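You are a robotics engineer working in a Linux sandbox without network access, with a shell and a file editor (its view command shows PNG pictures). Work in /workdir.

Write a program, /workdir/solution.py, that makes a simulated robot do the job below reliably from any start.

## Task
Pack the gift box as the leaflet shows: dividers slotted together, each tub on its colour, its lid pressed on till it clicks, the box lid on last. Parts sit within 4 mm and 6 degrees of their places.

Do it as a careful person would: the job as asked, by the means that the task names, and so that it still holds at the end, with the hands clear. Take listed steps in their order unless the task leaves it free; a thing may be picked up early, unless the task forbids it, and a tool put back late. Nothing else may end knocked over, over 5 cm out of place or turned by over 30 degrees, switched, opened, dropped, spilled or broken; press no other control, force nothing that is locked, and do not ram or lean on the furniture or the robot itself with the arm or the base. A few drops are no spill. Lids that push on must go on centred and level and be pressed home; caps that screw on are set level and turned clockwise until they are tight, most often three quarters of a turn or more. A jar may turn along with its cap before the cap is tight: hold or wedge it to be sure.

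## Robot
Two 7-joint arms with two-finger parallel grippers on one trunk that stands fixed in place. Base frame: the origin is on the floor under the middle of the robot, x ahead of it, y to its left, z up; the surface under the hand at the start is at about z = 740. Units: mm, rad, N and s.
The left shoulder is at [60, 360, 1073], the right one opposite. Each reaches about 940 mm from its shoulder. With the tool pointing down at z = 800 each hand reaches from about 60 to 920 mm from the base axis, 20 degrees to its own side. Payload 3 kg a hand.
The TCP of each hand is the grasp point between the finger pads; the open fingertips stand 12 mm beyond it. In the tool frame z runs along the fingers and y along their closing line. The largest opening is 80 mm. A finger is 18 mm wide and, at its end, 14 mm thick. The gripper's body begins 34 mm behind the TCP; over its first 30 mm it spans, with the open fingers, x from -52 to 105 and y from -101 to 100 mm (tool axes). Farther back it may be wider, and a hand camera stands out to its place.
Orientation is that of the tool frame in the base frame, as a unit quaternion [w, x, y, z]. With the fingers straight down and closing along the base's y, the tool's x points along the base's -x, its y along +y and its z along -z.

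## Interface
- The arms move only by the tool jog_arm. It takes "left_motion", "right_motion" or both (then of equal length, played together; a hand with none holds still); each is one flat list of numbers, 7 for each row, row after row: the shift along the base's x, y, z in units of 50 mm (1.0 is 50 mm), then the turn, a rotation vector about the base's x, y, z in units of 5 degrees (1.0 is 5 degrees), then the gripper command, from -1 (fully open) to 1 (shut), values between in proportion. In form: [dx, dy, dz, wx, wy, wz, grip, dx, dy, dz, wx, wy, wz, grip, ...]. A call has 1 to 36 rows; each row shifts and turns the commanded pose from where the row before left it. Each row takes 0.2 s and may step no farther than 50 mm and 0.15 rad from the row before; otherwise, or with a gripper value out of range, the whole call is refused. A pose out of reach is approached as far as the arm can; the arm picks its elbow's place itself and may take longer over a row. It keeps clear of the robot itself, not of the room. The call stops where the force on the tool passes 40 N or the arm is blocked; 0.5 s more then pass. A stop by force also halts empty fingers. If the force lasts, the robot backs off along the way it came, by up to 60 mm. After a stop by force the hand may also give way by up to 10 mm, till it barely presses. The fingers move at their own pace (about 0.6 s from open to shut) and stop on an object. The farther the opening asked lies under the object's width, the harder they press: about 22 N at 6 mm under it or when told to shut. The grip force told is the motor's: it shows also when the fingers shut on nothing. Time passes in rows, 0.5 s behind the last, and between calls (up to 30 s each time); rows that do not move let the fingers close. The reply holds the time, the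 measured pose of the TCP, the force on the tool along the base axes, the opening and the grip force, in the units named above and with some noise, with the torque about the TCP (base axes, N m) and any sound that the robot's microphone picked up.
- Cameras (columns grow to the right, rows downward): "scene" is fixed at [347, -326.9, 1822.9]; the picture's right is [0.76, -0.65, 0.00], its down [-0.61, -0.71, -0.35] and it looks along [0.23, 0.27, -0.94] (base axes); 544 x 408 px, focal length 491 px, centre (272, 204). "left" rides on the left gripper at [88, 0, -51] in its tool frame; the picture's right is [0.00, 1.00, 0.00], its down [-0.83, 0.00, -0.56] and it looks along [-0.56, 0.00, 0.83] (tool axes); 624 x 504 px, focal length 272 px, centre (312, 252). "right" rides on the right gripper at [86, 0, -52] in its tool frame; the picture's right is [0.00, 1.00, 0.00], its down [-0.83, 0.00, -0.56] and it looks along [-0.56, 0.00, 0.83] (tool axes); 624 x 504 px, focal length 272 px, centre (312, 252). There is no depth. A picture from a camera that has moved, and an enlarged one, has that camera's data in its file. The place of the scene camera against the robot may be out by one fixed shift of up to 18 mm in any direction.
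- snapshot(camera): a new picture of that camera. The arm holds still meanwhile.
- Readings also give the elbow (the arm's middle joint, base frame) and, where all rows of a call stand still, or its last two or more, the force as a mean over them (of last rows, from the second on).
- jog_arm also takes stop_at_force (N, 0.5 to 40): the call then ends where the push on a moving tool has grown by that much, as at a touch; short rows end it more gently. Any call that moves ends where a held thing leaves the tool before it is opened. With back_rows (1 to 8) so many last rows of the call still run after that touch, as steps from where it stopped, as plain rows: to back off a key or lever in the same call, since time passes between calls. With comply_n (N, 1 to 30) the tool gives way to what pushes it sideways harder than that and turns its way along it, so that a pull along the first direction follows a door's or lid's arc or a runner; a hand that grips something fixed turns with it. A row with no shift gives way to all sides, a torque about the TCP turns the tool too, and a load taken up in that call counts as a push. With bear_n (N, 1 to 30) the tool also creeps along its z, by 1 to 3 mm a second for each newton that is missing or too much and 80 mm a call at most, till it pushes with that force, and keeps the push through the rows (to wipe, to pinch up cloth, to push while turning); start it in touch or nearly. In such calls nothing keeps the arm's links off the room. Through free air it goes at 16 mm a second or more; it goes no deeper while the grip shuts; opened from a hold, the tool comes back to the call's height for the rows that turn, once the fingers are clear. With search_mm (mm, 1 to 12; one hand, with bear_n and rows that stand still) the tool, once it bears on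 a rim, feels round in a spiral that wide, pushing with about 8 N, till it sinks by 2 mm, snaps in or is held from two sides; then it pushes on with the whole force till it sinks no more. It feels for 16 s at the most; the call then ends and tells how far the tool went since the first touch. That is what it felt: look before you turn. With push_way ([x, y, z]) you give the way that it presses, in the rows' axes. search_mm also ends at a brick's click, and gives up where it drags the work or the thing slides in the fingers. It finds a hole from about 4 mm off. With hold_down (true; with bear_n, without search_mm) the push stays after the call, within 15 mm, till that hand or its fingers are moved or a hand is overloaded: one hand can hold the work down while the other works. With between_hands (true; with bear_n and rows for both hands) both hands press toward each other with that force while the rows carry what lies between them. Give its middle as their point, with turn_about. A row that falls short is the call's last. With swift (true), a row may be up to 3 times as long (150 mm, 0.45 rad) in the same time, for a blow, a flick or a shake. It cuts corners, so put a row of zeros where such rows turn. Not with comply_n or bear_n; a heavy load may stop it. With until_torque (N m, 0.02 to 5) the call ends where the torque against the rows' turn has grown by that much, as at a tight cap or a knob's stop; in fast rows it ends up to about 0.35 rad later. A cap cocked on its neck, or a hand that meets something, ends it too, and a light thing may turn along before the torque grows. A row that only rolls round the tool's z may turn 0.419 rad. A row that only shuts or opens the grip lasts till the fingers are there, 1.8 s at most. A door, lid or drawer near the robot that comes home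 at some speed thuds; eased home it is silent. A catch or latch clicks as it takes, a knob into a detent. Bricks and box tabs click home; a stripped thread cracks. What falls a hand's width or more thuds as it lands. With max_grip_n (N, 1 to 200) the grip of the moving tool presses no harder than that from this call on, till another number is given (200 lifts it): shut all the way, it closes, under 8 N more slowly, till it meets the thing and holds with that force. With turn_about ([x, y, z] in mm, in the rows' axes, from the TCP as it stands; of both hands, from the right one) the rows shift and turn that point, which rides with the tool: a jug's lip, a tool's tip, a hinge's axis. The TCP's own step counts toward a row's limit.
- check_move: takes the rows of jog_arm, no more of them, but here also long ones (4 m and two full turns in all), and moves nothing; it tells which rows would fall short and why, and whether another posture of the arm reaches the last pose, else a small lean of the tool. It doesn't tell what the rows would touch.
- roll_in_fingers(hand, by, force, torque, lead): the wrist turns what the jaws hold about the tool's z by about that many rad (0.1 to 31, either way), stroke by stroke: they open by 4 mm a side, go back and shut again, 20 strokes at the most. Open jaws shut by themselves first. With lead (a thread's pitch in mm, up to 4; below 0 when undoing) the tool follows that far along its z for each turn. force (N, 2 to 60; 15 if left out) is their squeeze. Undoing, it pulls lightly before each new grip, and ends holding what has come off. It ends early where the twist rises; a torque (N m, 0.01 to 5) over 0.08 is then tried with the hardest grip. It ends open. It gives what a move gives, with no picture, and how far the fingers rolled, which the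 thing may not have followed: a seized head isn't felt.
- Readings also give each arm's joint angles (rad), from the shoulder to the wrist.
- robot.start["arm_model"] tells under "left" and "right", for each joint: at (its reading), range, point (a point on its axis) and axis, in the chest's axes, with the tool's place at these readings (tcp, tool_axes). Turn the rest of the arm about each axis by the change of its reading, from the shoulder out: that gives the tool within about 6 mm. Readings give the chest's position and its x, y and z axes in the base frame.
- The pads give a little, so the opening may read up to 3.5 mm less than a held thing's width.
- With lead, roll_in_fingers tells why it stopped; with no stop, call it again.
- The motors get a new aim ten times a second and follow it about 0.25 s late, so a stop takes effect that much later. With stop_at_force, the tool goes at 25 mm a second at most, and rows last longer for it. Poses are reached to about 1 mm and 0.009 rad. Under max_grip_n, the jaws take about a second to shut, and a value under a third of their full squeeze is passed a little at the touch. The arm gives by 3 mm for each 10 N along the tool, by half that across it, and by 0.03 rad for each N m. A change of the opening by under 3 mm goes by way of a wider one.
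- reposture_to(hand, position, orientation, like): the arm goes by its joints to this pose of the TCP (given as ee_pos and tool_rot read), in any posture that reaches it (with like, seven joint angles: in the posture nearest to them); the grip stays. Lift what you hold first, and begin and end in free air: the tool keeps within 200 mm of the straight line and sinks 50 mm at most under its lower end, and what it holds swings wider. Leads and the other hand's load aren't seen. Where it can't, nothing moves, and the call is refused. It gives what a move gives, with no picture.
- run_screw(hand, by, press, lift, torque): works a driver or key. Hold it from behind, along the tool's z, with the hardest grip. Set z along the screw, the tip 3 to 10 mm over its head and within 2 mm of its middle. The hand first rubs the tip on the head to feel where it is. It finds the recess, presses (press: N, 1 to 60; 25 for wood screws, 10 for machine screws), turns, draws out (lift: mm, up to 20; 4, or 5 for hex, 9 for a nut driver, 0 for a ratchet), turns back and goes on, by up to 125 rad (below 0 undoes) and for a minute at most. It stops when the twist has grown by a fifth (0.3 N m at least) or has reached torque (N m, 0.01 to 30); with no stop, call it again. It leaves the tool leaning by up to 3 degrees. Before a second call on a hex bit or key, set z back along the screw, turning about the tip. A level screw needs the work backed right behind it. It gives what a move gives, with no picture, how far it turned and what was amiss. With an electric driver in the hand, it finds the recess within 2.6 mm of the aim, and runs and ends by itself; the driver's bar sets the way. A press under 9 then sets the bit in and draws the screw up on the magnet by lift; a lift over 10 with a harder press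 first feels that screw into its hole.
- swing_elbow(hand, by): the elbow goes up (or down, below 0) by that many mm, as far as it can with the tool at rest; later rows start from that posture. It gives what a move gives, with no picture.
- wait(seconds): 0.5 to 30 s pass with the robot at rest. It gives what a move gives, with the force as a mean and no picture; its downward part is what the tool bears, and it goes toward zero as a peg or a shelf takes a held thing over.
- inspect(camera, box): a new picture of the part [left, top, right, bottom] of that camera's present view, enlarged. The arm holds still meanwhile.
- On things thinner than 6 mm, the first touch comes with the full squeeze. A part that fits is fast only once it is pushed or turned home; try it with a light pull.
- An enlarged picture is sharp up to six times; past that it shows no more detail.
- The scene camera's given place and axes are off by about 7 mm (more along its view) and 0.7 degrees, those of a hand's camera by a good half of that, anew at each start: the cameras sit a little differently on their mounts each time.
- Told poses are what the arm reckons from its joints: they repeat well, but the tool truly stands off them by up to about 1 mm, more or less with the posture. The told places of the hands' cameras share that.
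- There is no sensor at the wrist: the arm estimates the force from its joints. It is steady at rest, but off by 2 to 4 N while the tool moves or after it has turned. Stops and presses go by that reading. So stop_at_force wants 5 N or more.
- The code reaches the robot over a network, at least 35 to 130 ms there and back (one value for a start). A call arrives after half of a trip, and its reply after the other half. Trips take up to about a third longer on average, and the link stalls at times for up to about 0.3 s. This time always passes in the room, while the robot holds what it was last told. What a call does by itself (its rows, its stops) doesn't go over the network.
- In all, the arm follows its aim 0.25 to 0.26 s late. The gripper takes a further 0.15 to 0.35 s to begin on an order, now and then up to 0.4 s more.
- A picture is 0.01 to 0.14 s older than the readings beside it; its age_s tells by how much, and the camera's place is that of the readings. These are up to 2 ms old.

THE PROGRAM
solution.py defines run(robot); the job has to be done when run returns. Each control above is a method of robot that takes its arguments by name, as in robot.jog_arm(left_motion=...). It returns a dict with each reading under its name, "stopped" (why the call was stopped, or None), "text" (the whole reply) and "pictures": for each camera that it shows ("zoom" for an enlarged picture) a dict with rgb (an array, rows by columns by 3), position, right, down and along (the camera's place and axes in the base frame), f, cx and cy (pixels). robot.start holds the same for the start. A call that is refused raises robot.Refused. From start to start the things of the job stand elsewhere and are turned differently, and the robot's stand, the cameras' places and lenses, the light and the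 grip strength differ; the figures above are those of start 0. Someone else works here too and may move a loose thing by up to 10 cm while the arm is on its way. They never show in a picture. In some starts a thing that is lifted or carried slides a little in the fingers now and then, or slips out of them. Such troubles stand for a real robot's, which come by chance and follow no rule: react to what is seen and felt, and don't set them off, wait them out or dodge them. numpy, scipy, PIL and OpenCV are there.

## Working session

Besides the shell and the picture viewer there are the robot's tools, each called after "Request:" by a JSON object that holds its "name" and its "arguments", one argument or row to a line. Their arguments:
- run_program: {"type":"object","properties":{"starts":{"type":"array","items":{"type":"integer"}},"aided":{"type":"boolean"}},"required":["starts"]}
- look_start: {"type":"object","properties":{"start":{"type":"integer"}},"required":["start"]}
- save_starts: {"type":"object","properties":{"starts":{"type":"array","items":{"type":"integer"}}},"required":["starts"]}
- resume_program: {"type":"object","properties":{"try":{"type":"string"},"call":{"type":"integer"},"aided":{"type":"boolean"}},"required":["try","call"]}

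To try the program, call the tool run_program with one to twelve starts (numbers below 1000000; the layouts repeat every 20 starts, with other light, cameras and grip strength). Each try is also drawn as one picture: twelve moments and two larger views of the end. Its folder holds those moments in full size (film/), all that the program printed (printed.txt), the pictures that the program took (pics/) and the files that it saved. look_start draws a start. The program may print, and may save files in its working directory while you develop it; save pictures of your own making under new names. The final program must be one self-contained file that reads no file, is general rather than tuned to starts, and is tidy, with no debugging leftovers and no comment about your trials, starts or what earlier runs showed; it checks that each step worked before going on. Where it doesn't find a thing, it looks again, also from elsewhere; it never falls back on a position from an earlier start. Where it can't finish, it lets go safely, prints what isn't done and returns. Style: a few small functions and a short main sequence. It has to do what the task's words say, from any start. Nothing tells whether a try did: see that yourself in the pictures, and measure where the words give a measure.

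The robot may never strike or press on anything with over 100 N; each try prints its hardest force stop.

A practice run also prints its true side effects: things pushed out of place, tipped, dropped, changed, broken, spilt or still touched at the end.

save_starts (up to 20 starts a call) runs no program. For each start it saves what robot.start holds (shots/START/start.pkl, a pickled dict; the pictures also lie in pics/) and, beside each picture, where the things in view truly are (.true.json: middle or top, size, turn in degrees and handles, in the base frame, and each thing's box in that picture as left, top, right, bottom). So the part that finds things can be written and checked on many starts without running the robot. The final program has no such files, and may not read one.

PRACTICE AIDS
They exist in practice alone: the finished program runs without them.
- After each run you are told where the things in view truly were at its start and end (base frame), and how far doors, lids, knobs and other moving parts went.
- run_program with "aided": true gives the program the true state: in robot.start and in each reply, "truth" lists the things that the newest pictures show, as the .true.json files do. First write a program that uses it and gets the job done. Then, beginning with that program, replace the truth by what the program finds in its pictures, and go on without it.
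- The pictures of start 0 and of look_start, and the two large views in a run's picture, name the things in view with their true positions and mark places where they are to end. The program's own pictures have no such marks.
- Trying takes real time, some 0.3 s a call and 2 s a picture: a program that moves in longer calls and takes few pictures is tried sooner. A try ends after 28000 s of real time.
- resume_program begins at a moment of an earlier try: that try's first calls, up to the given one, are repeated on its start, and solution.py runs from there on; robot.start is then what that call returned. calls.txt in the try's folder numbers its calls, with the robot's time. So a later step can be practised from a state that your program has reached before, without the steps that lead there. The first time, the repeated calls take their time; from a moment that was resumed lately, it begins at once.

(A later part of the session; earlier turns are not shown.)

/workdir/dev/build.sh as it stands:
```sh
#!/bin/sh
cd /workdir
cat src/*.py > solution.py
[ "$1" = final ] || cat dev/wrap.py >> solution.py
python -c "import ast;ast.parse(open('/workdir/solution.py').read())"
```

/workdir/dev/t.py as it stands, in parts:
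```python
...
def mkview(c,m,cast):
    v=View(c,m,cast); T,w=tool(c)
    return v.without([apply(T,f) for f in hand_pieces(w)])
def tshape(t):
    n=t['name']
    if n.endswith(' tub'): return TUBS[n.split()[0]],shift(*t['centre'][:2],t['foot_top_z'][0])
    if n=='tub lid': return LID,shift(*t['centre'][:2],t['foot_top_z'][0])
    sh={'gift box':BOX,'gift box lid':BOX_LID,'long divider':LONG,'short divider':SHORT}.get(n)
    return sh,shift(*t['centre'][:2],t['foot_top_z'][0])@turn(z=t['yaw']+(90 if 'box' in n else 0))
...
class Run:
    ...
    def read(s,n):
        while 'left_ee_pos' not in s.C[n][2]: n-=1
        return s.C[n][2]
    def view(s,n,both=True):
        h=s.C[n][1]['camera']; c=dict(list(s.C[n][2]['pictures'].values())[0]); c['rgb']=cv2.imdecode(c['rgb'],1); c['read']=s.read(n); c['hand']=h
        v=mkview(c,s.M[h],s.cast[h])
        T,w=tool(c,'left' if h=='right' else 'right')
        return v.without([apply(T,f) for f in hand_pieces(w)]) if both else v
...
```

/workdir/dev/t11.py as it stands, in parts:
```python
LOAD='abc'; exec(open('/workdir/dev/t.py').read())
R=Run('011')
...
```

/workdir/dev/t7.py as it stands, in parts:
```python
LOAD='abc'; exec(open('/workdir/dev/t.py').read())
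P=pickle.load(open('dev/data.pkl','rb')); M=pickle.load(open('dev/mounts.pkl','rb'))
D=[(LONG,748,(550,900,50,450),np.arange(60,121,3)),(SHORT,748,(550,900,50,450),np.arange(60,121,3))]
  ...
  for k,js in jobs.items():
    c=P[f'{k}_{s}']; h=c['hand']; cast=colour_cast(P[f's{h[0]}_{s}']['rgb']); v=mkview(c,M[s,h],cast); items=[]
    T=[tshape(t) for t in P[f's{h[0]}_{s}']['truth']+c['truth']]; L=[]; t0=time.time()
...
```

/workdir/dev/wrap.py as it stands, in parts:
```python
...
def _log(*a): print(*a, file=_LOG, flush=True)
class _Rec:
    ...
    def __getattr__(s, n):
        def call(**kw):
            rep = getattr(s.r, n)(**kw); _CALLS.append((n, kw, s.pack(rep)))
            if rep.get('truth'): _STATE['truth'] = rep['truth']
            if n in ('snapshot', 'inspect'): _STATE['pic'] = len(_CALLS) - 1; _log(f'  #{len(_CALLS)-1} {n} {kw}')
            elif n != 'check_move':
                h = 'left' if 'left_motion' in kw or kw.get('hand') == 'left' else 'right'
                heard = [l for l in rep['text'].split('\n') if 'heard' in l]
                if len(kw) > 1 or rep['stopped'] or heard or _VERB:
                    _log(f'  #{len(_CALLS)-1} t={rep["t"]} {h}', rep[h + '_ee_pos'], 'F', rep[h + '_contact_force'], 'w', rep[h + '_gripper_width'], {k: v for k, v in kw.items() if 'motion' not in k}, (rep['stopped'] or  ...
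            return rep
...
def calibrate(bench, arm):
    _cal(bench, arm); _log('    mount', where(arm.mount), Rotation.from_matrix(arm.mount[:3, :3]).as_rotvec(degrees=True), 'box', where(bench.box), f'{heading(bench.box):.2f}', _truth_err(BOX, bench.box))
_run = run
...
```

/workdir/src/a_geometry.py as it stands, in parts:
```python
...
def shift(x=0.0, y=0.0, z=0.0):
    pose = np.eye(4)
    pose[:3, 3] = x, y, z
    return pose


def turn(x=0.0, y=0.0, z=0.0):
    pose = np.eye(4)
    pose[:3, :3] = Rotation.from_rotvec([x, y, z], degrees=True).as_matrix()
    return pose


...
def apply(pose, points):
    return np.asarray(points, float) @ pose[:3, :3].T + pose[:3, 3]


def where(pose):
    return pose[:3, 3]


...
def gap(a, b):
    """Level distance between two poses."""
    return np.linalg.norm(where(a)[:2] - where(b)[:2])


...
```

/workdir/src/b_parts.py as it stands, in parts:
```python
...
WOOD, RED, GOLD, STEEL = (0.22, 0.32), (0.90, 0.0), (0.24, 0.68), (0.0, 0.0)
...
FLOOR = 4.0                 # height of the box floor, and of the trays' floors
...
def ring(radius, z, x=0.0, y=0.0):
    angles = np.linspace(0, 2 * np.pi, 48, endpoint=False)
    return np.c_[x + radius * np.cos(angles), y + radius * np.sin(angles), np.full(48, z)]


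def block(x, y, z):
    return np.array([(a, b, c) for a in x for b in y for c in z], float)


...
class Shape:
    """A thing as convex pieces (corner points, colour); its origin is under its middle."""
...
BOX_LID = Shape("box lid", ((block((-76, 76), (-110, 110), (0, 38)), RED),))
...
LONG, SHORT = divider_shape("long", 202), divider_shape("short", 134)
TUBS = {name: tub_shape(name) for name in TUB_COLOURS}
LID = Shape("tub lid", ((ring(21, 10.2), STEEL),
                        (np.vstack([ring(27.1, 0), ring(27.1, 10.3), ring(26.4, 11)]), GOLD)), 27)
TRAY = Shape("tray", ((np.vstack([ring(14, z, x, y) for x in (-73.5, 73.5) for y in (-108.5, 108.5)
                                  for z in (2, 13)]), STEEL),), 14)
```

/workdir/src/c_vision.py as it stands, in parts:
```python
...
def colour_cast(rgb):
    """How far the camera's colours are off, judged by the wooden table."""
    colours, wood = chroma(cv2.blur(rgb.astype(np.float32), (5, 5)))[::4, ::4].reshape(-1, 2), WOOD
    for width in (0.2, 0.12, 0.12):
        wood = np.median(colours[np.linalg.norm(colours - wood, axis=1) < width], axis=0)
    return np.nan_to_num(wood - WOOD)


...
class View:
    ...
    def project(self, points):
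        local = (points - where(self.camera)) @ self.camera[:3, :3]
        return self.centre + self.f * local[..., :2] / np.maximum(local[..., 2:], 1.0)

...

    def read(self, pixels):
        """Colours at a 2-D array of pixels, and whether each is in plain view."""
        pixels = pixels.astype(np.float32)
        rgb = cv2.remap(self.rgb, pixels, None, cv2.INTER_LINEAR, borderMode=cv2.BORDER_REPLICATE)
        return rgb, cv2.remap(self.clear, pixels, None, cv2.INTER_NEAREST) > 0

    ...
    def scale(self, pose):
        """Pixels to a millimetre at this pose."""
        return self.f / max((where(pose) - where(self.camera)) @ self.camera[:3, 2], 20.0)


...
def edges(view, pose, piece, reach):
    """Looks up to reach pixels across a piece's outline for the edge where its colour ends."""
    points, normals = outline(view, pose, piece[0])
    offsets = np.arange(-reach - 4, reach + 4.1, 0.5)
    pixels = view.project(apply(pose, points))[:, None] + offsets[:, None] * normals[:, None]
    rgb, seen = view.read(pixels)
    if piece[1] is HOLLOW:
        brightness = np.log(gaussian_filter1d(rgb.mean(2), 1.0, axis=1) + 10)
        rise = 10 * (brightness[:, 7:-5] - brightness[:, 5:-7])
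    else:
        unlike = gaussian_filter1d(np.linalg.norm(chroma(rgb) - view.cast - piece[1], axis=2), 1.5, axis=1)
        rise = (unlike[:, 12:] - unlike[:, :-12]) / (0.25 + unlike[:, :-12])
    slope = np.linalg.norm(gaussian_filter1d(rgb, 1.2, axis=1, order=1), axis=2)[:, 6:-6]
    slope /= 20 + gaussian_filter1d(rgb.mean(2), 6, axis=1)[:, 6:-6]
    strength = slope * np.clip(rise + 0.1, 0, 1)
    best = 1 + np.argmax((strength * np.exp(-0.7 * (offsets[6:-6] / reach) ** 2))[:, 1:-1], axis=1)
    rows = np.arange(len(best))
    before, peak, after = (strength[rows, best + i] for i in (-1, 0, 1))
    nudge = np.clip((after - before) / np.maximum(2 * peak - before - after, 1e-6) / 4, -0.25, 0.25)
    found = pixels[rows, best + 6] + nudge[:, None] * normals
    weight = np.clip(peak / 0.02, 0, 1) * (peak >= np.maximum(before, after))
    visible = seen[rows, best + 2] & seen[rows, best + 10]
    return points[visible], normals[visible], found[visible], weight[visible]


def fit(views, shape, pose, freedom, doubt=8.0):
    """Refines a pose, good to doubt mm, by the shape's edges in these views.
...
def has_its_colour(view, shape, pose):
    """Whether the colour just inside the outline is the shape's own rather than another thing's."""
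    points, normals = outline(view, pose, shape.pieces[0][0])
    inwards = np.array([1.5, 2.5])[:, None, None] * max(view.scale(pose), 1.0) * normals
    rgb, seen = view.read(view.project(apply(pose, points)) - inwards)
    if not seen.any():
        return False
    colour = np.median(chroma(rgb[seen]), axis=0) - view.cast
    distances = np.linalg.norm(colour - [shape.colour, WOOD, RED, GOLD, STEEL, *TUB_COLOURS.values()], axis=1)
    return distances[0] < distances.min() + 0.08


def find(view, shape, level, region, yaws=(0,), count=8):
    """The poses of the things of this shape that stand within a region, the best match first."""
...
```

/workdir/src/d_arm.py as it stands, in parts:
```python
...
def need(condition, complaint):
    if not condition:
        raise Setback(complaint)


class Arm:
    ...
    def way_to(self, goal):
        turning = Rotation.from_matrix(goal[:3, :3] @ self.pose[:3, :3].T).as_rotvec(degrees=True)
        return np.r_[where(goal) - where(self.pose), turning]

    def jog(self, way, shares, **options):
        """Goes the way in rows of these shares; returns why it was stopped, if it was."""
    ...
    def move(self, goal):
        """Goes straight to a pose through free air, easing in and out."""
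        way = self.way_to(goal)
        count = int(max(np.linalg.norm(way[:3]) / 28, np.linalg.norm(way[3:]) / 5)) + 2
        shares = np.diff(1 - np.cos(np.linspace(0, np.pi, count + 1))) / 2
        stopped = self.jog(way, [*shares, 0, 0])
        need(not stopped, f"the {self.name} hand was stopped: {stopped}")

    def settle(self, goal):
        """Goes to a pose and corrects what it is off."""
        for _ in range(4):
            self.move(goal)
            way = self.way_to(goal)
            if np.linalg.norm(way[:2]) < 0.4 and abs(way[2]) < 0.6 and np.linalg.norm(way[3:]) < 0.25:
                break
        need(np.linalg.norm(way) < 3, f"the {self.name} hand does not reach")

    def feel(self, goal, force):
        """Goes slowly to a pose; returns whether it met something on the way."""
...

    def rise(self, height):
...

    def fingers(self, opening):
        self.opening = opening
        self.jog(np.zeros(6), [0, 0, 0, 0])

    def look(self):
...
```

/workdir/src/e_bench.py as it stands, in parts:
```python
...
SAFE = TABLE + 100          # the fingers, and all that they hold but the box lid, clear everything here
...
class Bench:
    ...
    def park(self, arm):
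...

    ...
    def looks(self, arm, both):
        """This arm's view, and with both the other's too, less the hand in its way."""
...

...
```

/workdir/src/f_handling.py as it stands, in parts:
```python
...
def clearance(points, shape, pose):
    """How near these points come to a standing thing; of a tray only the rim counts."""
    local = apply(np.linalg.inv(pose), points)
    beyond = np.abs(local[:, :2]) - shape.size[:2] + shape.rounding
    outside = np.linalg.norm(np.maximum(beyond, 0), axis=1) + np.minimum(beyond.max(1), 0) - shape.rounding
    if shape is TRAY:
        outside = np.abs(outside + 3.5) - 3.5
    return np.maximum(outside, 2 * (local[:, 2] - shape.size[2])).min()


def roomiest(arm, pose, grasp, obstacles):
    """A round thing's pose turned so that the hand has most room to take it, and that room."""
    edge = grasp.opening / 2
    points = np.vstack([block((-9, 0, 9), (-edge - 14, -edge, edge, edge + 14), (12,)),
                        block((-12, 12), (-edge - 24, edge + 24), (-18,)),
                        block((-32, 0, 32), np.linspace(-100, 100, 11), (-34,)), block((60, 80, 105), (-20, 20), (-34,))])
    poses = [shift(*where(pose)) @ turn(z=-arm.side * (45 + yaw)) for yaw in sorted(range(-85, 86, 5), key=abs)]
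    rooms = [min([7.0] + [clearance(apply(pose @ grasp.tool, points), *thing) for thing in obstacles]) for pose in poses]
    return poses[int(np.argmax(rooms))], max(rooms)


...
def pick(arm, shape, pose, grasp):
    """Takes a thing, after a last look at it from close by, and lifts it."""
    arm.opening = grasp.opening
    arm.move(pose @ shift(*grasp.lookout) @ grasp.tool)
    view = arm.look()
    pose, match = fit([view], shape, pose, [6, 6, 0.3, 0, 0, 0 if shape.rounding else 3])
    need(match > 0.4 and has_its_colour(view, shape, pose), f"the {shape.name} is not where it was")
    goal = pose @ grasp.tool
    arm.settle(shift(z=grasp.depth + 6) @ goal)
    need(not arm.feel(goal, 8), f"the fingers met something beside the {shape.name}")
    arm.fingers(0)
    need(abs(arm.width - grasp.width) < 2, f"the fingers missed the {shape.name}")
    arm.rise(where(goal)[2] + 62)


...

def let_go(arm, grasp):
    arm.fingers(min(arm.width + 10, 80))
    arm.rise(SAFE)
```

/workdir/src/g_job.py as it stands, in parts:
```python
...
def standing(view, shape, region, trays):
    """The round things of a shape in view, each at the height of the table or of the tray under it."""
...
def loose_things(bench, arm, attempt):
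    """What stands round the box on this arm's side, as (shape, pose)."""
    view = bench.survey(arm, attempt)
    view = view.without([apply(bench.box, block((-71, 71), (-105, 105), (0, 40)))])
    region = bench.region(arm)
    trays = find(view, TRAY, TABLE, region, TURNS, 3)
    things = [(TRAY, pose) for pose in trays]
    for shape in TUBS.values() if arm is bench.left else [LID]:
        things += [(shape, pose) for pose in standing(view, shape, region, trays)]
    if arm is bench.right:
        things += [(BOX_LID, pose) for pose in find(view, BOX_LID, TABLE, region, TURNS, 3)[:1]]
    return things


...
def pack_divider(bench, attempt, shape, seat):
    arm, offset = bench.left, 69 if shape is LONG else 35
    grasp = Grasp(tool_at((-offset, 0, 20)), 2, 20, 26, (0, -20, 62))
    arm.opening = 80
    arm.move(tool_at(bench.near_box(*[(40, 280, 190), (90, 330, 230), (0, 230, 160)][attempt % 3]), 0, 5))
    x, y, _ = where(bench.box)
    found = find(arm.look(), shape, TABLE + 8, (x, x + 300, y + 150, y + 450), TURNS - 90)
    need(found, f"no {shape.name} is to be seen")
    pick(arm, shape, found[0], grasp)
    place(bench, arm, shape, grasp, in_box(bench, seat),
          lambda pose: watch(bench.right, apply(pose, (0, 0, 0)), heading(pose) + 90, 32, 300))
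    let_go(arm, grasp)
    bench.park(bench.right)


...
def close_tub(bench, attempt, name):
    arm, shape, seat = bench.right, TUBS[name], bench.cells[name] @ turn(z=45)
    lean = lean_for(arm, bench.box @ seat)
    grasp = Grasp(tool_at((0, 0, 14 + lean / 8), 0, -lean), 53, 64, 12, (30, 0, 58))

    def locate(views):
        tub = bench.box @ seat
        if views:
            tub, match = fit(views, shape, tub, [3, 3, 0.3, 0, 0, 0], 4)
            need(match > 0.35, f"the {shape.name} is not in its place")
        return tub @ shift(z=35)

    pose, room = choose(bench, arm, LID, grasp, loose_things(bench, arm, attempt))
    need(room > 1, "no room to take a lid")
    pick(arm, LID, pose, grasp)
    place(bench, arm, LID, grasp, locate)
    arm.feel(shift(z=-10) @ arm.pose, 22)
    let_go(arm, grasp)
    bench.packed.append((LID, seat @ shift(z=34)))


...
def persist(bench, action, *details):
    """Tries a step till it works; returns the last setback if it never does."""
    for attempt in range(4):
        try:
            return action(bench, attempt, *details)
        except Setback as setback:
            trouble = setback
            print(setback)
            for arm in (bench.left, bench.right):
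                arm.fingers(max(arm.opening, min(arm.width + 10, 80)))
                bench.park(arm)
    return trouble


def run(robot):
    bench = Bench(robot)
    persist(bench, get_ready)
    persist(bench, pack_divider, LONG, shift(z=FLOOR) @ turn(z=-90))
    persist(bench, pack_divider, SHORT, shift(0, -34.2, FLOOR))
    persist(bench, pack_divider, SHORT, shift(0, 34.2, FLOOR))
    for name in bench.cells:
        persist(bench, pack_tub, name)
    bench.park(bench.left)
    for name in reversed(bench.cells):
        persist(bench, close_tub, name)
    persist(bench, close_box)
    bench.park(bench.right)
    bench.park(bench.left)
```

View /workdir/view/a.png

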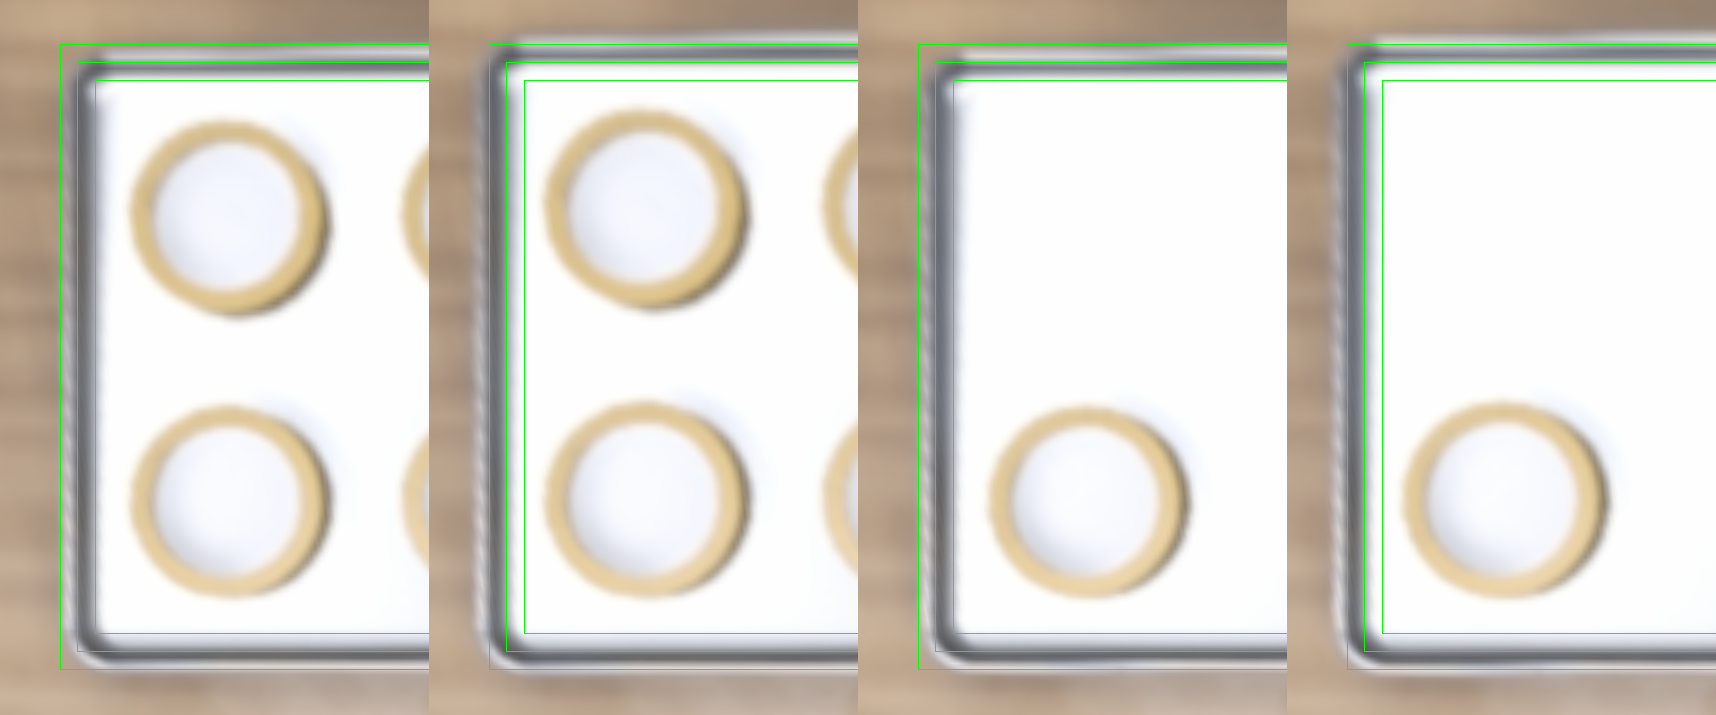

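```bash
cd /workdir && cat > dev/t12.py <<'E'
LOAD='abc'; exec(open('/workdir/dev/t.py').read())
from collections import defaultdict
P=pickle.load(open('dev/data.pkl','rb')); M=pickle.load(open('dev/mounts.pkl','rb'))
R=Run('011'); V=[]
for k,c in P.items():
    s=int(k[-1]);h=c['hand']; v=mkview(c,M[s,h],colour_cast(P[f's{h[0]}_{s}']['rgb'])); V.append((v,[tshape(t) for t in c['truth']]))
for n in (309,311,323,325,340,342,357,359): V.append((R.view(n),[(TRAY,shift(512,-289.5,740))]))
src=open('src/c_vision.py').read()
base="strength = slope * np.clip(rise + 0.1, 0, 1)"
for var in [base,"strength = np.sqrt(0.04 * slope) * np.clip(rise + 0.1, 0, 1)","strength = slope * np.clip(rise + 0.03, 0, 1)","strength = 0.12 * slope / (slope + 0.06) * np.clip(rise + 0.1, 0, 1)"]:
    exec(src.replace(base,var)); D=defaultdict(list); rng=np.random.default_rng(0)
    for v,T in V:
        for sh,p in T:
            if sh is None or v.scale(p)<.6 or v.read(v.project(apply(p,sh.points))[None])[1].mean()<.6: continue
            q,m=fit([v],sh,p@shift(*rng.normal(0,2.5,2)),[6,6,.3,0,0,0 if sh.rounding>20 else 3])
            nm=sh.name if not sh.name.endswith(' tub') or 'cash' in sh.name else 'tub'
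            D[nm].append((gap(p,q),m))
    print(var); print('   ',' | '.join(f'{n} {np.median(np.array(a)[:,0]):.2f} {np.percentile(np.array(a)[:,0],90):.2f} m{np.median(np.array(a)[:,1]):.2f} {np.percentile(np.array(a)[:,1],10):.2f}' for n,a in sorted(D.items())))
E
python dev/t12.py
```

```text
strength = slope * np.clip(rise + 0.1, 0, 1)
    box 0.82 1.81 m0.76 0.69 | box lid 1.12 2.27 m0.75 0.71 | cashew tub 0.93 2.82 m0.75 0.55 | long divider 1.21 3.28 m0.64 0.52 | short divider 1.65 3.96 m0.70 0.46 | tray 2.55 3.24 m0.56 0.50 | tub 1.42 3.29 m0.80 0.67 | tub lid 1.69 3.76 m0.85 0.73
strength = np.sqrt(0.04 * slope) * np.clip(rise + 0.1, 0, 1)
    box 0.81 1.94 m0.71 0.61 | box lid 1.54 2.31 m0.67 0.61 | cashew tub 0.93 2.95 m0.70 0.53 | long divider 1.41 3.32 m0.62 0.45 | short divider 1.76 3.86 m0.63 0.38 | tray 2.13 2.69 m0.57 0.42 | tub 1.44 3.39 m0.73 0.58 | tub lid 1.66 3.67 m0.77 0.65
strength = slope * np.clip(rise + 0.03, 0, 1)
    box 0.80 1.74 m0.77 0.71 | box lid 1.21 2.28 m0.72 0.65 | cashew tub 0.93 2.84 m0.74 0.56 | long divider 1.35 3.23 m0.62 0.52 | short divider 1.59 3.89 m0.66 0.43 | tray 2.51 2.79 m0.57 0.56 | tub 1.45 3.27 m0.80 0.67 | tub lid 1.69 3.74 m0.84 0.73
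strength = 0.12 * slope / (slope + 0.06) * np.clip(rise + 0.1, 0, 1)
    box 0.79 2.13 m0.66 0.54 | box lid 1.50 2.33 m0.68 0.63 | cashew tub 0.93 3.05 m0.62 0.38 | long divider 1.47 2.96 m0.58 0.47 | short divider 1.80 3.69 m0.60 0.40 | tray 1.06 1.21 m0.54 0.37 | tub 1.48 3.72 m0.62 0.45 | tub lid 1.69 3.83 m0.72 0.56
```

```bash
cd /workdir && python - <<'E'
s=open('/workdir/src/c_vision.py').read()
s=s.replace('''    def read(self, pixels):''','''    def unshaded(self):
        """The same view in even brightness, free of the glints and shadows on bare steel."""
        view = copy(self)
        view.rgb = 120 * (self.rgb + 6) / (self.rgb + 6).mean(2, keepdims=True) - 6
        return view

    def read(self, pixels):''')
s=s.replace("np.array([1.5, 2.5])[:, None, None] * max(view.scale(pose), 1.0)","np.array([2, 3])[:, None, None] * max(0.7 * view.scale(pose), 1.0)")
s=s.replace("[shape.colour, WOOD, RED, GOLD, STEEL, *TUB","[shape.colour, WOOD, RED, STEEL, *TUB")
open('/workdir/src/c_vision.py','w').write(s)
E
cat > dev/t13.py <<'E'
LOAD='abc'; exec(open('/workdir/dev/t.py').read())
R=Run('011'); P=pickle.load(open('dev/data.pkl','rb')); M=pickle.load(open('dev/mounts.pkl','rb'))
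for hx,hy,r,z0 in [(87.5,122.5,14,2),(87,122,12,11),(86.5,121.5,12,11),(86,121,12,11)]:
  T=Shape("tray", ((np.vstack([ring(r, z, x, y) for x in (r-hx, hx-r) for y in (r-hy, hy-r) for z in (z0, 12.5)]), STEEL),), r)
  print(hx,hy)
  o=[]
  for n in (309,311,323,340,357,374,376):
    v=R.view(n).unshaded(); p,m=fit([v],T,shift(513,-287.5,740),[6,6,0,0,0,2]); o.append(f'{where(p)[:2].round(1)} {m:.2f}')
  print(*o); o=[]
  for s in range(4):
    for k,reg in (('sl',(300,800,50,550)),('sr',(300,800,-550,-50))):
      c=P[f'{k}_{s}']; v=mkview(c,M[s,c['hand']],colour_cast(c['rgb'])).unshaded()
      o+=[f'{where(p)[:2].round(1)} {fit([v],T,p,[0]*6,1)[1]:.2f}' for p in find(v,T,740,reg,np.arange(-30,31,3),3)]
  print(*o)
E
python dev/t13.py
```

```text
87.5 122.5
[ 511.6 -289.8] 0.83 [ 511.8 -289.2] 0.42 [ 511.5 -290. ] 0.82 [ 512.6 -290.2] 0.75 [ 511.7 -289.6] 0.77 [ 511.7 -289.9] 0.69 [ 513.2 -289.2] 0.59
[506.1 263.1] 0.81 [ 518.9 -292.7] 0.68 [513.2 249.6] 0.81 [ 512.4 -289.7] 0.79 [562.9 249.1] 0.64 [ 560.4 -292.5] 0.54 [628.  178.5] 0.82 [ 612.6 -339.6] 0.78
87 122
[ 511.1 -289.5] 0.59 [ 512.4 -289.6] 0.44 [ 511.2 -290. ] 0.55 [ 511.1 -290.8] 0.66 [ 511.8 -290.2] 0.82 [ 511.2 -290.5] 0.70 [ 512.2 -288.7] 0.57
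[505.8 263.2] 0.78 [ 518.7 -291.2] 0.49 [512.8 249.8] 0.67 [ 512.2 -290.3] 0.57 [562.7 249.2] 0.58 [ 561.2 -292.9] 0.48 [627.7 178.9] 0.65 [ 613.1 -339.9] 0.71
86.5 121.5
[ 510.6 -288.4] 0.40 [ 512.9 -290.2] 0.38 [ 510.4 -288.5] 0.48 [ 510.5 -288.1] 0.53 [ 511.  -288.4] 0.50 [ 510.6 -288.6] 0.50 [ 511.7 -288.2] 0.54
[ 514.4 -291. ] 0.44 [ 561.9 -293.4] 0.49 [627.  179.4] 0.46 [ 614.9 -341.4] 0.45
86 121
[ 510.1 -287.9] 0.40 [ 513.3 -287.8] 0.42 [ 513.7 -287.7] 0.40 [ 510.  -287.7] 0.48 [ 513.3 -287.7] 0.45 [ 510.2 -287.9] 0.43 [ 511.2 -287.7] 0.51
[626.8 176.2] 0.46 [ 615.6 -342. ] 0.44
```

```bash
cd /workdir && python - <<'E'
def sub(f,a,b):
    s=open(f).read(); assert a in s,(f,a); open(f,'w').write(s.replace(a,b))
f='src/d_arm.py'
sub(f,'''        for _ in range(4):
            self.move(goal)
            way = self.way_to(goal)
            if np.linalg.norm(way[:2]) < 0.4 and abs(way[2]) < 0.6 and np.linalg.norm(way[3:]) < 0.25:
                break
''','''        for _ in range(3):
            self.move(goal)
            way = self.way_to(goal)
            if np.linalg.norm(way[:2]) < 1.0 and abs(way[2]) < 1.5 and np.linalg.norm(way[3:]) < 0.6:
                break
''')
sub(f,"self.jog(way, [*shares, 0, 0])","self.jog(way, [*shares, 0])")
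sub(f,"/ 28, np","/ 31.5, np")
sub(f,"[0, 0, 0, 0])","[0, 0, 0])")
f='src/f_handling.py'
sub(f,"np.abs(outside + 3.5) - 3.5","np.abs(outside + 2.75) - 2.75")
sub(f,"block((-9, 0, 9), (-edge - 14, -edge, edge, edge + 14), (12,))","block((-9, 0, 9), np.outer((-1, 1), edge + np.linspace(0, 14, 5)).ravel(), (12,))")
sub(f,'''    arm.settle(shift(z=grasp.depth + 6) @ goal)
    need(not''','''    arm.settle(shift(z=22) @ goal)
    need(not''')
sub(f,'''def let_go(arm, grasp):
    arm.fingers(min(arm.width + 10, 80))
    arm.rise(SAFE)
''','''def let_go(arm):
    arm.fingers(min(arm.width + 10, 80))
    arm.rise(SAFE)


def check(views, shape, seat):
    pose, match = fit(views, shape, seat, [3, 3, 3, 2, 2, 0 if shape.rounding else 1], 5)
    return pose
''')
f='src/g_job.py'
sub(f,"find(view, TRAY,","find(view.unshaded(), TRAY,")
sub(f,'''    for shape in TUBS.values() if arm is bench.left else [LID]:
        things += [(shape, pose) for pose in standing(view, shape, region, trays)]
    if arm is bench.right:
''','''    if arm is bench.left:
        for shape in set(TUBS.values()) - {shape for shape, _ in bench.packed}:
            things += [(shape, pose) for pose in standing(view, shape, region, trays)[:1]]
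    else:
        things += [(LID, pose) for pose in standing(view, LID, region, trays)]
''')
sub(f,"69 if shape is LONG","71 if shape is LONG")
sub(f,"(-offset, 0, 20)","(-offset, 0, 23)")
sub(f,"let_go(arm, grasp)\n    bench.park(bench.right)","let_go(arm)\n    check(bench.looks(arm, True), shape, bench.box @ seat)\n    bench.park(bench.right)")
sub(f,"let_go(arm, grasp)\n    bench.packed.append((shape, seat))","let_go(arm)\n    check([arm.look()], shape, bench.box @ seat)\n    bench.packed.append((shape, seat))")
sub(f,"let_go(arm, grasp)\n    bench.packed.append((LID","""arm.fingers(64)
    top = arm.pose
    arm.move(shift(z=16) @ top)
    arm.fingers(28)
    arm.feel(shift(z=-4) @ top, 25)
    arm.opening = 64
    arm.rise(SAFE)
    check([arm.look()], LID, bench.box @ seat @ shift(z=34))
    bench.packed.append((LID""")
sub(f,"let_go(arm, grasp)\n","let_go(arm)\n    check(bench.looks(arm, True), BOX_LID, bench.box @ shift(z=14))\n")
sub(f,"53, 64, 12","53, 61, 12")
sub(f,"for attempt in range(4):","for attempt in range(3):")
sub(f,'''    persist(bench, get_ready)
    persist(bench, pack_divider, LONG, shift(z=FLOOR) @ turn(z=-90))
    persist(bench, pack_divider, SHORT, shift(0, -34.2, FLOOR))
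    persist(bench, pack_divider, SHORT, shift(0, 34.2, FLOOR))
    for name in bench.cells:
        persist(bench, pack_tub, name)
    bench.park(bench.left)
    for name in reversed(bench.cells):
        persist(bench, close_tub, name)
''','''    persist(bench, get_ready)
    persist(bench, pack_divider, LONG, shift(z=FLOOR) @ turn(z=-90))
    persist(bench, pack_divider, SHORT, shift(0, -34.2, FLOOR))
    persist(bench, pack_divider, SHORT, shift(0, 34.2, FLOOR))
    for name in bench.cells:
        persist(bench, pack_tub, name)
    bench.park(bench.left)
    for name in reversed(bench.cells):
        if TUBS[name] in dict(bench.packed):
            persist(bench, close_tub, name)
''')
f='dev/wrap.py'
sub(f,"_log('    mount', where(arm.mount), Rotation.from_matrix(arm.mount[:3, :3]).as_rotvec(degrees=True),","_log('    mount', *where(arm.mount).round(2), *Rotation.from_matrix(arm.mount[:3, :3]).as_rotvec(degrees=True).round(3),")
sub(f,"if rep.get('truth'): _STATE['truth'] = rep['truth']","""if rep.get('truth'):
                _STATE['truth'] = rep['truth']""")
E
dev/build.sh
```

```text
(no output)
```

Request:
{"name": "run_program", "arguments": {
  "starts": [0,1,2,3],
  "aided": true
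}}

```text
start 0: the program ran to its end; ended at 594 s after 312 calls; force stops 0; side effects: none; picture: runs/012_start0/film.png
truly, at the start (base frame, mm): gift box middle [578.0, -20.0, 755.0], turned -90.0 degrees; long divider middle [714.0, 265.0, 761.0], turned -84.0 degrees; short divider middle [680.0, 262.0, 761.0], turned -84.0 degrees; short divider middle [646.0, 259.0, 761.0], turned -84.0 degrees; cashew tub middle [466.0, 260.0, 765.0], turned -85.0 degrees; almond tub middle [437.0, -82.0, 761.0], turned 24.0 degrees; pistachio tub middle [539.0, 343.0, 765.0], turned -45.0 degrees; raisin tub middle [541.0, 172.0, 765.0], turned -76.0 degrees; date tub middle [454.0, 338.0, 765.0], turned -99.0 degrees; walnut tub middle [433.0, 25.0, 761.0], turned 58.0 degrees; gift box lid middle [728.0, -320.0, 767.0], turned -100.0 degrees; tub lid middle [553.0, -203.0, 750.0], turned 68.0 degrees; tub lid middle [557.0, -289.0, 750.0], turned 95.0 degrees; tub lid middle [563.0, -365.0, 750.0], turned 95.0 degrees; tub lid middle [477.0, -295.0, 750.0], turned 95.0 degrees; tub lid middle [483.0, -371.0, 750.0], turned 95.0 degrees
truly, at the end (base frame, mm): gift box middle [580.0, -20.0, 755.0], turned -90.0 degrees; gift box lid middle [579.0, -19.0, 783.0], turned -90.0 degrees; tub lid middle [553.0, -203.0, 750.0], turned 68.0 degrees; tub lid middle [456.0, -209.0, 750.0], turned -99.0 degrees; tub tray middle [505.0, 263.0, 746.0], turned -85.0 degrees; lid tray middle [517.0, -292.0, 746.0], turned -85.0 degrees; card holder middle [680.0, 262.0, 748.0], turned -85.0 degrees
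no room to take a lid
no room to take a lid
no room to take a lid
no room to take a lid
no room to take a lid
no room to take a lid

start 1: the program ran to its end; ended at 648 s after 350 calls; force stops 0; side effects: none; picture: runs/012_start1/film.png
truly, at the start (base frame, mm): gift box middle [557.0, -15.0, 755.0], turned -84.0 degrees; long divider middle [713.0, 262.0, 761.0], turned -89.0 degrees; short divider middle [679.0, 261.0, 761.0], turned -89.0 degrees; short divider middle [645.0, 261.0, 761.0], turned -89.0 degrees; cashew tub middle [473.0, 250.0, 765.0], turned -90.0 degrees; almond tub middle [422.0, 5.0, 761.0], turned -49.0 degrees; pistachio tub middle [553.0, 326.0, 765.0], turned -50.0 degrees; raisin tub middle [500.0, 165.0, 765.0], turned 176.0 degrees; date tub middle [553.0, 250.0, 765.0], turned -10.0 degrees; walnut tub middle [451.0, 401.0, 761.0], turned -73.0 degrees; gift box lid middle [705.0, -320.0, 767.0], turned -90.0 degrees; tub lid middle [552.0, -213.0, 750.0], turned 90.0 degrees; tub lid middle [552.0, -289.0, 750.0], turned 90.0 degrees; tub lid middle [552.0, -365.0, 750.0], turned 90.0 degrees; tub lid middle [472.0, -214.0, 750.0], turned 90.0 degrees; tub lid middle [472.0, -290.0, 750.0], turned 90.0 degrees
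truly, at the end (base frame, mm): gift box middle [557.0, -16.0, 755.0], turned -84.0 degrees; long divider middle [557.0, -16.0, 757.0], turned -84.0 degrees; short divider middle [553.0, 18.0, 757.0], turned 6.0 degrees; short divider middle [561.0, -50.0, 757.0], turned 6.0 degrees; cashew tub middle [585.0, 57.0, 765.0], turned -86.0 degrees; raisin tub middle [519.0, 52.0, 765.0], turned -179.0 degrees; date tub middle [523.0, -17.0, 765.0], turned -2.0 degrees; walnut tub middle [530.0, -85.0, 765.0], turned -67.0 degrees; gift box lid middle [560.0, -11.0, 793.0], turned -85.0 degrees; tub lid middle [519.0, 52.0, 784.0], turned 105.0 degrees; tub lid middle [585.0, 57.0, 784.0], turned 99.0 degrees; tub lid middle [523.0, -17.0, 784.0], turned 98.0 degrees; lid tray middle [512.0, -290.0, 746.0], turned -90.0 degrees; tub tray middle [513.0, 250.0, 746.0], turned -90.0 degrees; card holder middle [678.0, 261.0, 748.0], turned -90.0 degrees
the walnut tub is not in its place
the walnut tub is not in its place
no tub lid is to be seen
no tub lid is to be seen
no tub lid is to be seen
no tub lid is to be seen
the box lid is not seen in the hand
the box lid is not to be seen
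the box lid is not where it was

start 2: the program ran to its end; ended at 581 s after 326 calls; force stops 0; side effects: none; picture: runs/012_start2/film.png
truly, at the start (base frame, mm): gift box middle [618.0, -12.0, 755.0], turned -91.0 degrees; long divider middle [767.0, 250.0, 761.0], turned -90.0 degrees; short divider middle [733.0, 250.0, 761.0], turned -90.0 degrees; short divider middle [699.0, 250.0, 761.0], turned -90.0 degrees; cashew tub middle [491.0, -42.0, 761.0], turned 114.0 degrees; almond tub middle [538.0, 457.0, 761.0], turned 131.0 degrees; pistachio tub middle [544.0, 158.0, 765.0], turned 11.0 degrees; raisin tub middle [509.0, 239.0, 765.0], turned -163.0 degrees; date tub middle [500.0, 82.0, 761.0], turned -86.0 degrees; walnut tub middle [561.0, 334.0, 765.0], turned -24.0 degrees; gift box lid middle [772.0, -325.0, 767.0], turned -101.0 degrees; tub lid middle [599.0, -214.0, 750.0], turned 91.0 degrees; tub lid middle [600.0, -290.0, 750.0], turned 91.0 degrees; tub lid middle [601.0, -366.0, 750.0], turned 91.0 degrees; tub lid middle [519.0, -216.0, 750.0], turned 91.0 degrees; tub lid middle [520.0, -292.0, 750.0], turned 91.0 degrees
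truly, at the end (base frame, mm): gift box middle [620.0, -11.0, 755.0], turned -91.0 degrees; gift box lid middle [621.0, -10.0, 783.0], turned -91.0 degrees; lid tray middle [560.0, -291.0, 746.0], turned -89.0 degrees; tub tray middle [563.0, 250.0, 746.0], turned -90.0 degrees; card holder middle [734.0, 250.0, 748.0], turned -91.0 degrees
no raisin tub is to be seen
no raisin tub is to be seen

start 3: the program ran to its end; ended at 581 s after 325 calls; force stops 0; side effects: none; picture: runs/012_start3/film.png
truly, at the start (base frame, mm): gift box middle [655.0, -80.0, 755.0], turned -83.0 degrees; long divider middle [817.0, 200.0, 761.0], turned -90.0 degrees; short divider middle [783.0, 200.0, 761.0], turned -90.0 degrees; short divider middle [749.0, 200.0, 761.0], turned -90.0 degrees; cashew tub middle [570.0, 242.0, 765.0], turned 20.0 degrees; almond tub middle [682.0, 176.0, 765.0], turned -161.0 degrees; pistachio tub middle [677.0, 264.0, 765.0], turned -72.0 degrees; raisin tub middle [590.0, 102.0, 765.0], turned -29.0 degrees; date tub middle [523.0, -35.0, 761.0], turned 103.0 degrees; walnut tub middle [647.0, 364.0, 761.0], turned 153.0 degrees; gift box lid middle [834.0, -367.0, 767.0], turned -97.0 degrees; tub lid middle [653.0, -264.0, 750.0], turned 90.0 degrees; tub lid middle [653.0, -340.0, 750.0], turned 90.0 degrees; tub lid middle [653.0, -416.0, 750.0], turned 90.0 degrees; tub lid middle [573.0, -264.0, 750.0], turned 90.0 degrees; tub lid middle [573.0, -340.0, 750.0], turned 90.0 degrees
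truly, at the end (base frame, mm): gift box middle [657.0, -81.0, 755.0], turned -83.0 degrees; gift box lid middle [658.0, -79.0, 783.0], turned -83.0 degrees; lid tray middle [613.0, -340.0, 746.0], turned -90.0 degrees; tub tray middle [628.0, 179.0, 746.0], turned -89.0 degrees; card holder middle [784.0, 200.0, 748.0], turned -91.0 degrees
the walnut tub is not where it was
```

```bash
cd /workdir; tail -qn1 runs/012*/log.txt; cat > dev/lg.sh <<'E'
#!/bin/sh
# lg.sh run from-pattern n-th lines
grep -v -e snapshot -e "find tray" /workdir/runs/$1/log.txt | awk "/$2/{n++} n>=$3" | head -$4 | sed -e "s/hand): the force on the tool changed by as m.*heard/STOP heard/" -e "s/[a-z]* hand): the force on the tool changed by as mu*c*h*/STOP/" -e "s/{'stop_at_force': /f/" -e 's/  */ /g' | cut -c1-170
E
chmod +x dev/lg.sh; dev/lg.sh 012_start1 close_tub 1 200 | grep -v -e "find box lid" -e "settle"
```

```text
real 738 calls 313
real 843 calls 351
real 767 calls 327
real 761 calls 326
== close_tub raisin call 171
 find tub lid [ 553. -365. -0.] [ 472. -366. 0.] [ 552. -213. 0.] [ 472. -213. 0.] [ 553. -289. -0.] [ 472. -289. -0.]
 choose [ 552.1 -289.4 744. ] yaw 35 room 7.0
 fit pick tub lid m=0.93 at [ 552.4 -288.4 744. ] h=35.0 tilt=0.0 moved [ 0.8 0.6 -0. ] err [ 0.4 0.6 -0.5] ttilt 0
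 #177 t=341.4 right [552.3, -288.4, 757.6] F [-0.8, 0.4, -0.2] w 61.0 f8} 
 fit held_at tub lid m=0.71 at [533.1 72.1 837.9] h=50.8 tilt=0.6 moved [0. 0.2 1.6] err [0.1 1.2 0.4] ttilt 1
 fit locate raisin tub m=0.75 at [516.6 51.3 743.7] h=51.0 tilt=0.0 moved [ 3. -0.2 0.2] err [-0.4 1.3 -0.4] ttilt 0
 #183 t=352.4 right [517.7, 52.1, 792.6] F [-1.0, -0.4, 0.5] w 53.1 f7} STOP
 #184 t=354.2 right [518.3, 53.1, 789.6] F [-1.3, -1.5, 16.0] w 53.1 f22} heard: snap
 #188 t=360.9 right [520.0, 54.6, 795.2] F [-4.0, -4.4, 18.1] w 53.0 f25} 
 fit check tub lid m=0.19 at [513.7 48.4 778.4] h=51.0 tilt=0.3 moved [-1. 0.3 0.9] err [-4.3 -3.6 -0.1] ttilt 0
== close_tub cashew call 190
 find tub lid [ 553. -365. -0.] [ 552. -213. 0.] [ 472. -366. -0.] [ 472. -213. 0.] [ 472. -289. 0.]
 choose [ 472. -289.7 744. ] yaw 40 room 7.0
 fit pick tub lid m=0.89 at [ 472.4 -288.9 744. ] h=40.0 tilt=0.0 moved [0.8 0.4 0. ] err [ 0.4 1.1 -0.5] ttilt 0
 #197 t=377.7 right [473.0, -288.6, 757.4] F [0.8, 0.6, 0.3] w 61.0 f8} 
 fit held_at tub lid m=0.79 at [600.7 79.1 837.7] h=50.9 tilt=1.3 moved [-0.6 0.5 1.6] err [-0.3 1.2 0.2] ttilt 0
 fit locate cashew tub m=0.84 at [582.6 57.1 743.7] h=51.0 tilt=0.0 moved [1.1 0.3 0.2] err [-0.4 1.1 -0.4] ttilt 0
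 #203 t=388.9 right [584.3, 57.0, 792.5] F [0.9, -0.1, 1.3] w 52.8 f7} STOP
 #204 t=390.7 right [584.6, 57.9, 789.9] F [-3.3, -2.3, 15.5] w 52.6 f22} heard: snap
 #208 t=398.1 right [585.4, 58.7, 796.3] F [-3.9, -1.2, 19.3] w 52.5 f25} 
 fit check tub lid m=0.87 at [583.8 57.7 778.9] h=51.0 tilt=1.4 moved [ 2.3 -0.2 1.5] err [-0.2 0.8 0.4] ttilt 0
== close_tub date call 210
 find tub lid [ 553. -366. 0.] [ 473. -366. -0.] [ 553. -213. 0.] [ 472. -213. 0.]
 choose [ 472.6 -365.8 744. ] yaw 45 room 3.7
 fit pick tub lid m=0.86 at [ 472.6 -364.9 744. ] h=45.0 tilt=0.0 moved [ 0.6 0.6 -0. ] err [-79.4 0.1 -0.5] ttilt 0
 #217 t=413.9 right [472.7, -365.1, 757.5] F [1.8, -1.5, -1.2] w 61.0 f8} 
 fit held_at tub lid m=0.72 at [539.6 5. 838.1] h=50.7 tilt=1.5 moved [-0.9 0.5 1.4] err [ 21.7 -47.9 59.6] ttilt 0
 fit locate date tub m=0.84 at [522. -16.9 743.6] h=51.0 tilt=0.0 moved [1.5 0.8 0.2] err [-0. 1.1 -0.5] ttilt 0
 #223 t=424.9 right [522.7, -16.3, 792.6] F [-2.6, -0.9, 1.5] w 52.3 f7} STOP
 #224 t=426.7 right [523.3, -15.7, 791.1] F [-4.7, -2.5, 18.3] w 52.3 f22} heard: snap
 #228 t=433.9 right [524.5, -14.8, 795.9] F [-3.6, -3.0, 19.3] w 52.3 f25} 
 fit check tub lid m=0.84 at [522.4 -17.1 778.9] h=51.0 tilt=1.4 moved [1.6 0.3 1.4] err [ 3.5 -70. 0.4] ttilt 0
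== close_tub almond call 230
 find tub lid [ 553. -366. -0.] [ 472. -213. 0.] [ 552. -213. 0.]
 choose [ 552.4 -365.8 744. ] yaw 45 room 3.5
 fit pick tub lid m=0.88 at [ 552.6 -364.7 743.9] h=45.0 tilt=0.0 moved [ 0.9 0.7 -0.1] err [ 0.6 0.3 -0.6] ttilt 0
 #237 t=450.1 right [552.0, -364.2, 757.7] F [0.3, -0.1, -0.4] w 61.0 f8} 
 fit held_at tub lid m=0.76 at [607.6 12. 837.2] h=51.0 tilt=0.8 moved [0.2 0.7 1.4] err [-0.4 1. 0.7] ttilt 0
 fit locate almond tub m=0.87 at [590.5 -10.2 743.7] h=51.0 tilt=0.0 moved [ 1.8 -0.1 0.2] err [-0.5 0.8 -0.4] ttilt 0
 #243 t=461.1 right [591.2, -10.6, 792.1] F [-1.2, 1.7, -0.4] w 52.3 f7} ight STOP heard: snap
 #244 t=462.9 right [592.3, -9.6, 791.3] F [-2.9, -1.7, 16.4] w 52.3 f22} 
 #248 t=470.1 right [593.6, -8.5, 796.6] F [-2.4, -3.2, 17.2] w 52.3 f25} 
 fit check tub lid m=0.27 at [588.3 -11.4 780.4] h=51.0 tilt=2.0 moved [-0.5 0.8 3. ] err [-5.8 -2.5 1.9] ttilt 0
== close_tub walnut call 250
 find tub lid [ 472. -213. 0.] [ 552. -213. 0.]
 choose [ 552. -213.6 744. ] yaw 45 room 2.6
 fit pick tub lid m=0.88 at [ 552. -212.6 744.1] h=45.0 tilt=0.0 moved [0.7 0.7 0.1] err [ 0. 0.4 -0.4] ttilt 0
 #257 t=486.3 right [551.8, -213.3, 758.6] F [-1.0, -0.7, -0.5] w 61.0 f8} 
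 fit held_at tub lid m=0.76 at [547.7 -62.2 835.7] h=50.6 tilt=1.6 moved [0.2 0.5 0. ] err [-0.3 1. 0.2] ttilt 1
 fit locate walnut tub m=0.26 at [528.9 -85.1 743.4] h=51.0 tilt=0.0 moved [ 1. 0.6 -0. ] err [-1.1 -2.1 -0.7] ttilt 0
!! SETBACK the walnut tub is not in its place
 find tub lid [ 471. -213. -0.]
 choose [ 471.7 -213.9 744. ] yaw 50 room 2.3
 fit pick tub lid m=0.89 at [ 472. -212.7 744.1] h=50.0 tilt=0.0 moved [1.1 0.5 0.1] err [ 0. 1.3 -0.4] ttilt 0
 #272 t=512.3 right [472.4, -212.3, 758.2] F [0.2, 0.8, 0.9] w 61.0 f8} 
 fit held_at tub lid m=0.73 at [546.9 -62.8 836.8] h=51.1 tilt=1.1 moved [-1.2 0.7 0.9] err [-0.1 1.2 0.3] ttilt 0
 fit locate walnut tub m=0.19 at [528.8 -85.3 743.5] h=51.0 tilt=0.0 moved [0.8 0.5 0. ] err [-1.2 -2.3 -0.6] ttilt 0
!! SETBACK the walnut tub is not in its place
!! SETBACK no tub lid is to be seen
== close_tub pistachio call 286
!! SETBACK no tub lid is to be seen
!! SETBACK no tub lid is to be seen
!! SETBACK no tub lid is to be seen
== close_box call 304
 fit pick box lid m=0.80 at [ 706. -321.2 739.5] h=0.3 tilt=0.0 moved [ 0.1 -2.1 -0.2] err [ 1. -1.2 -0. ] dyaw 0.3 ttilt 0
 #310 t=579.1 right [706.2, -320.5, 790.8] F [0.3, -0.5, -0.1] w 39.7 f8} 
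 fit held_at box lid m=0.88 at [555.4 -15.6 823.4] h=6.2 tilt=0.3 moved [-0.1 -0.4 -0.5] err [-0.5 -0.8 -1.1] dyaw 0.2 ttilt 0
 fit refind_box box m=0.58 at [556.5 -14.7 739.4] h=5.9 tilt=0.0 moved [ 1. 0.3 -0.1] err [-0.5 -0.7 -0.6] dyaw -0.1 ttilt 0
 #318 t=593.8 right [557.0, -13.1, 821.5] F [-0.6, 1.0, -0.1] w 21.8 f7} STOP
 fit held_at box lid m=0.43 at [554.9 -15.2 821. ] h=5.9 tilt=0.5 moved [-1.4 -0.1 -1.7] err [-0.9 -0.1 -4.5] dyaw -0.1 ttilt 4
 fit refind_box box m=0.58 at [556.5 -15.3 739.4] h=5.9 tilt=0.0 moved [ 0. -0.6 -0. ] err [-0.5 -0.3 -0.6] dyaw -0.1 ttilt 0
 #325 t=602.7 right [558.6, -13.0, 820.2] F [0.6, -0.3, -0.7] w 21.8 f7} STOP
 fit held_at box lid m=0.33 at [557.6 -15.4 821.8] h=6.1 tilt=0.4 moved [ 0.6 -0.1 -1.9] err [-0.6 0.6 -5.7] dyaw 0.1 ttilt 5
!! SETBACK the box lid is not seen in the hand
!! SETBACK the box lid is not to be seen
 fit pick box lid m=0.11 at [563.3 12.5 740. ] h=-0.5 tilt=0.0 moved [-0.4 6.5 0. ] err [ 3.3 23.5 -25.5] dyaw -5.5 ttilt 6
!! SETBACK the box lid is not where it was
real 843 calls 351
```

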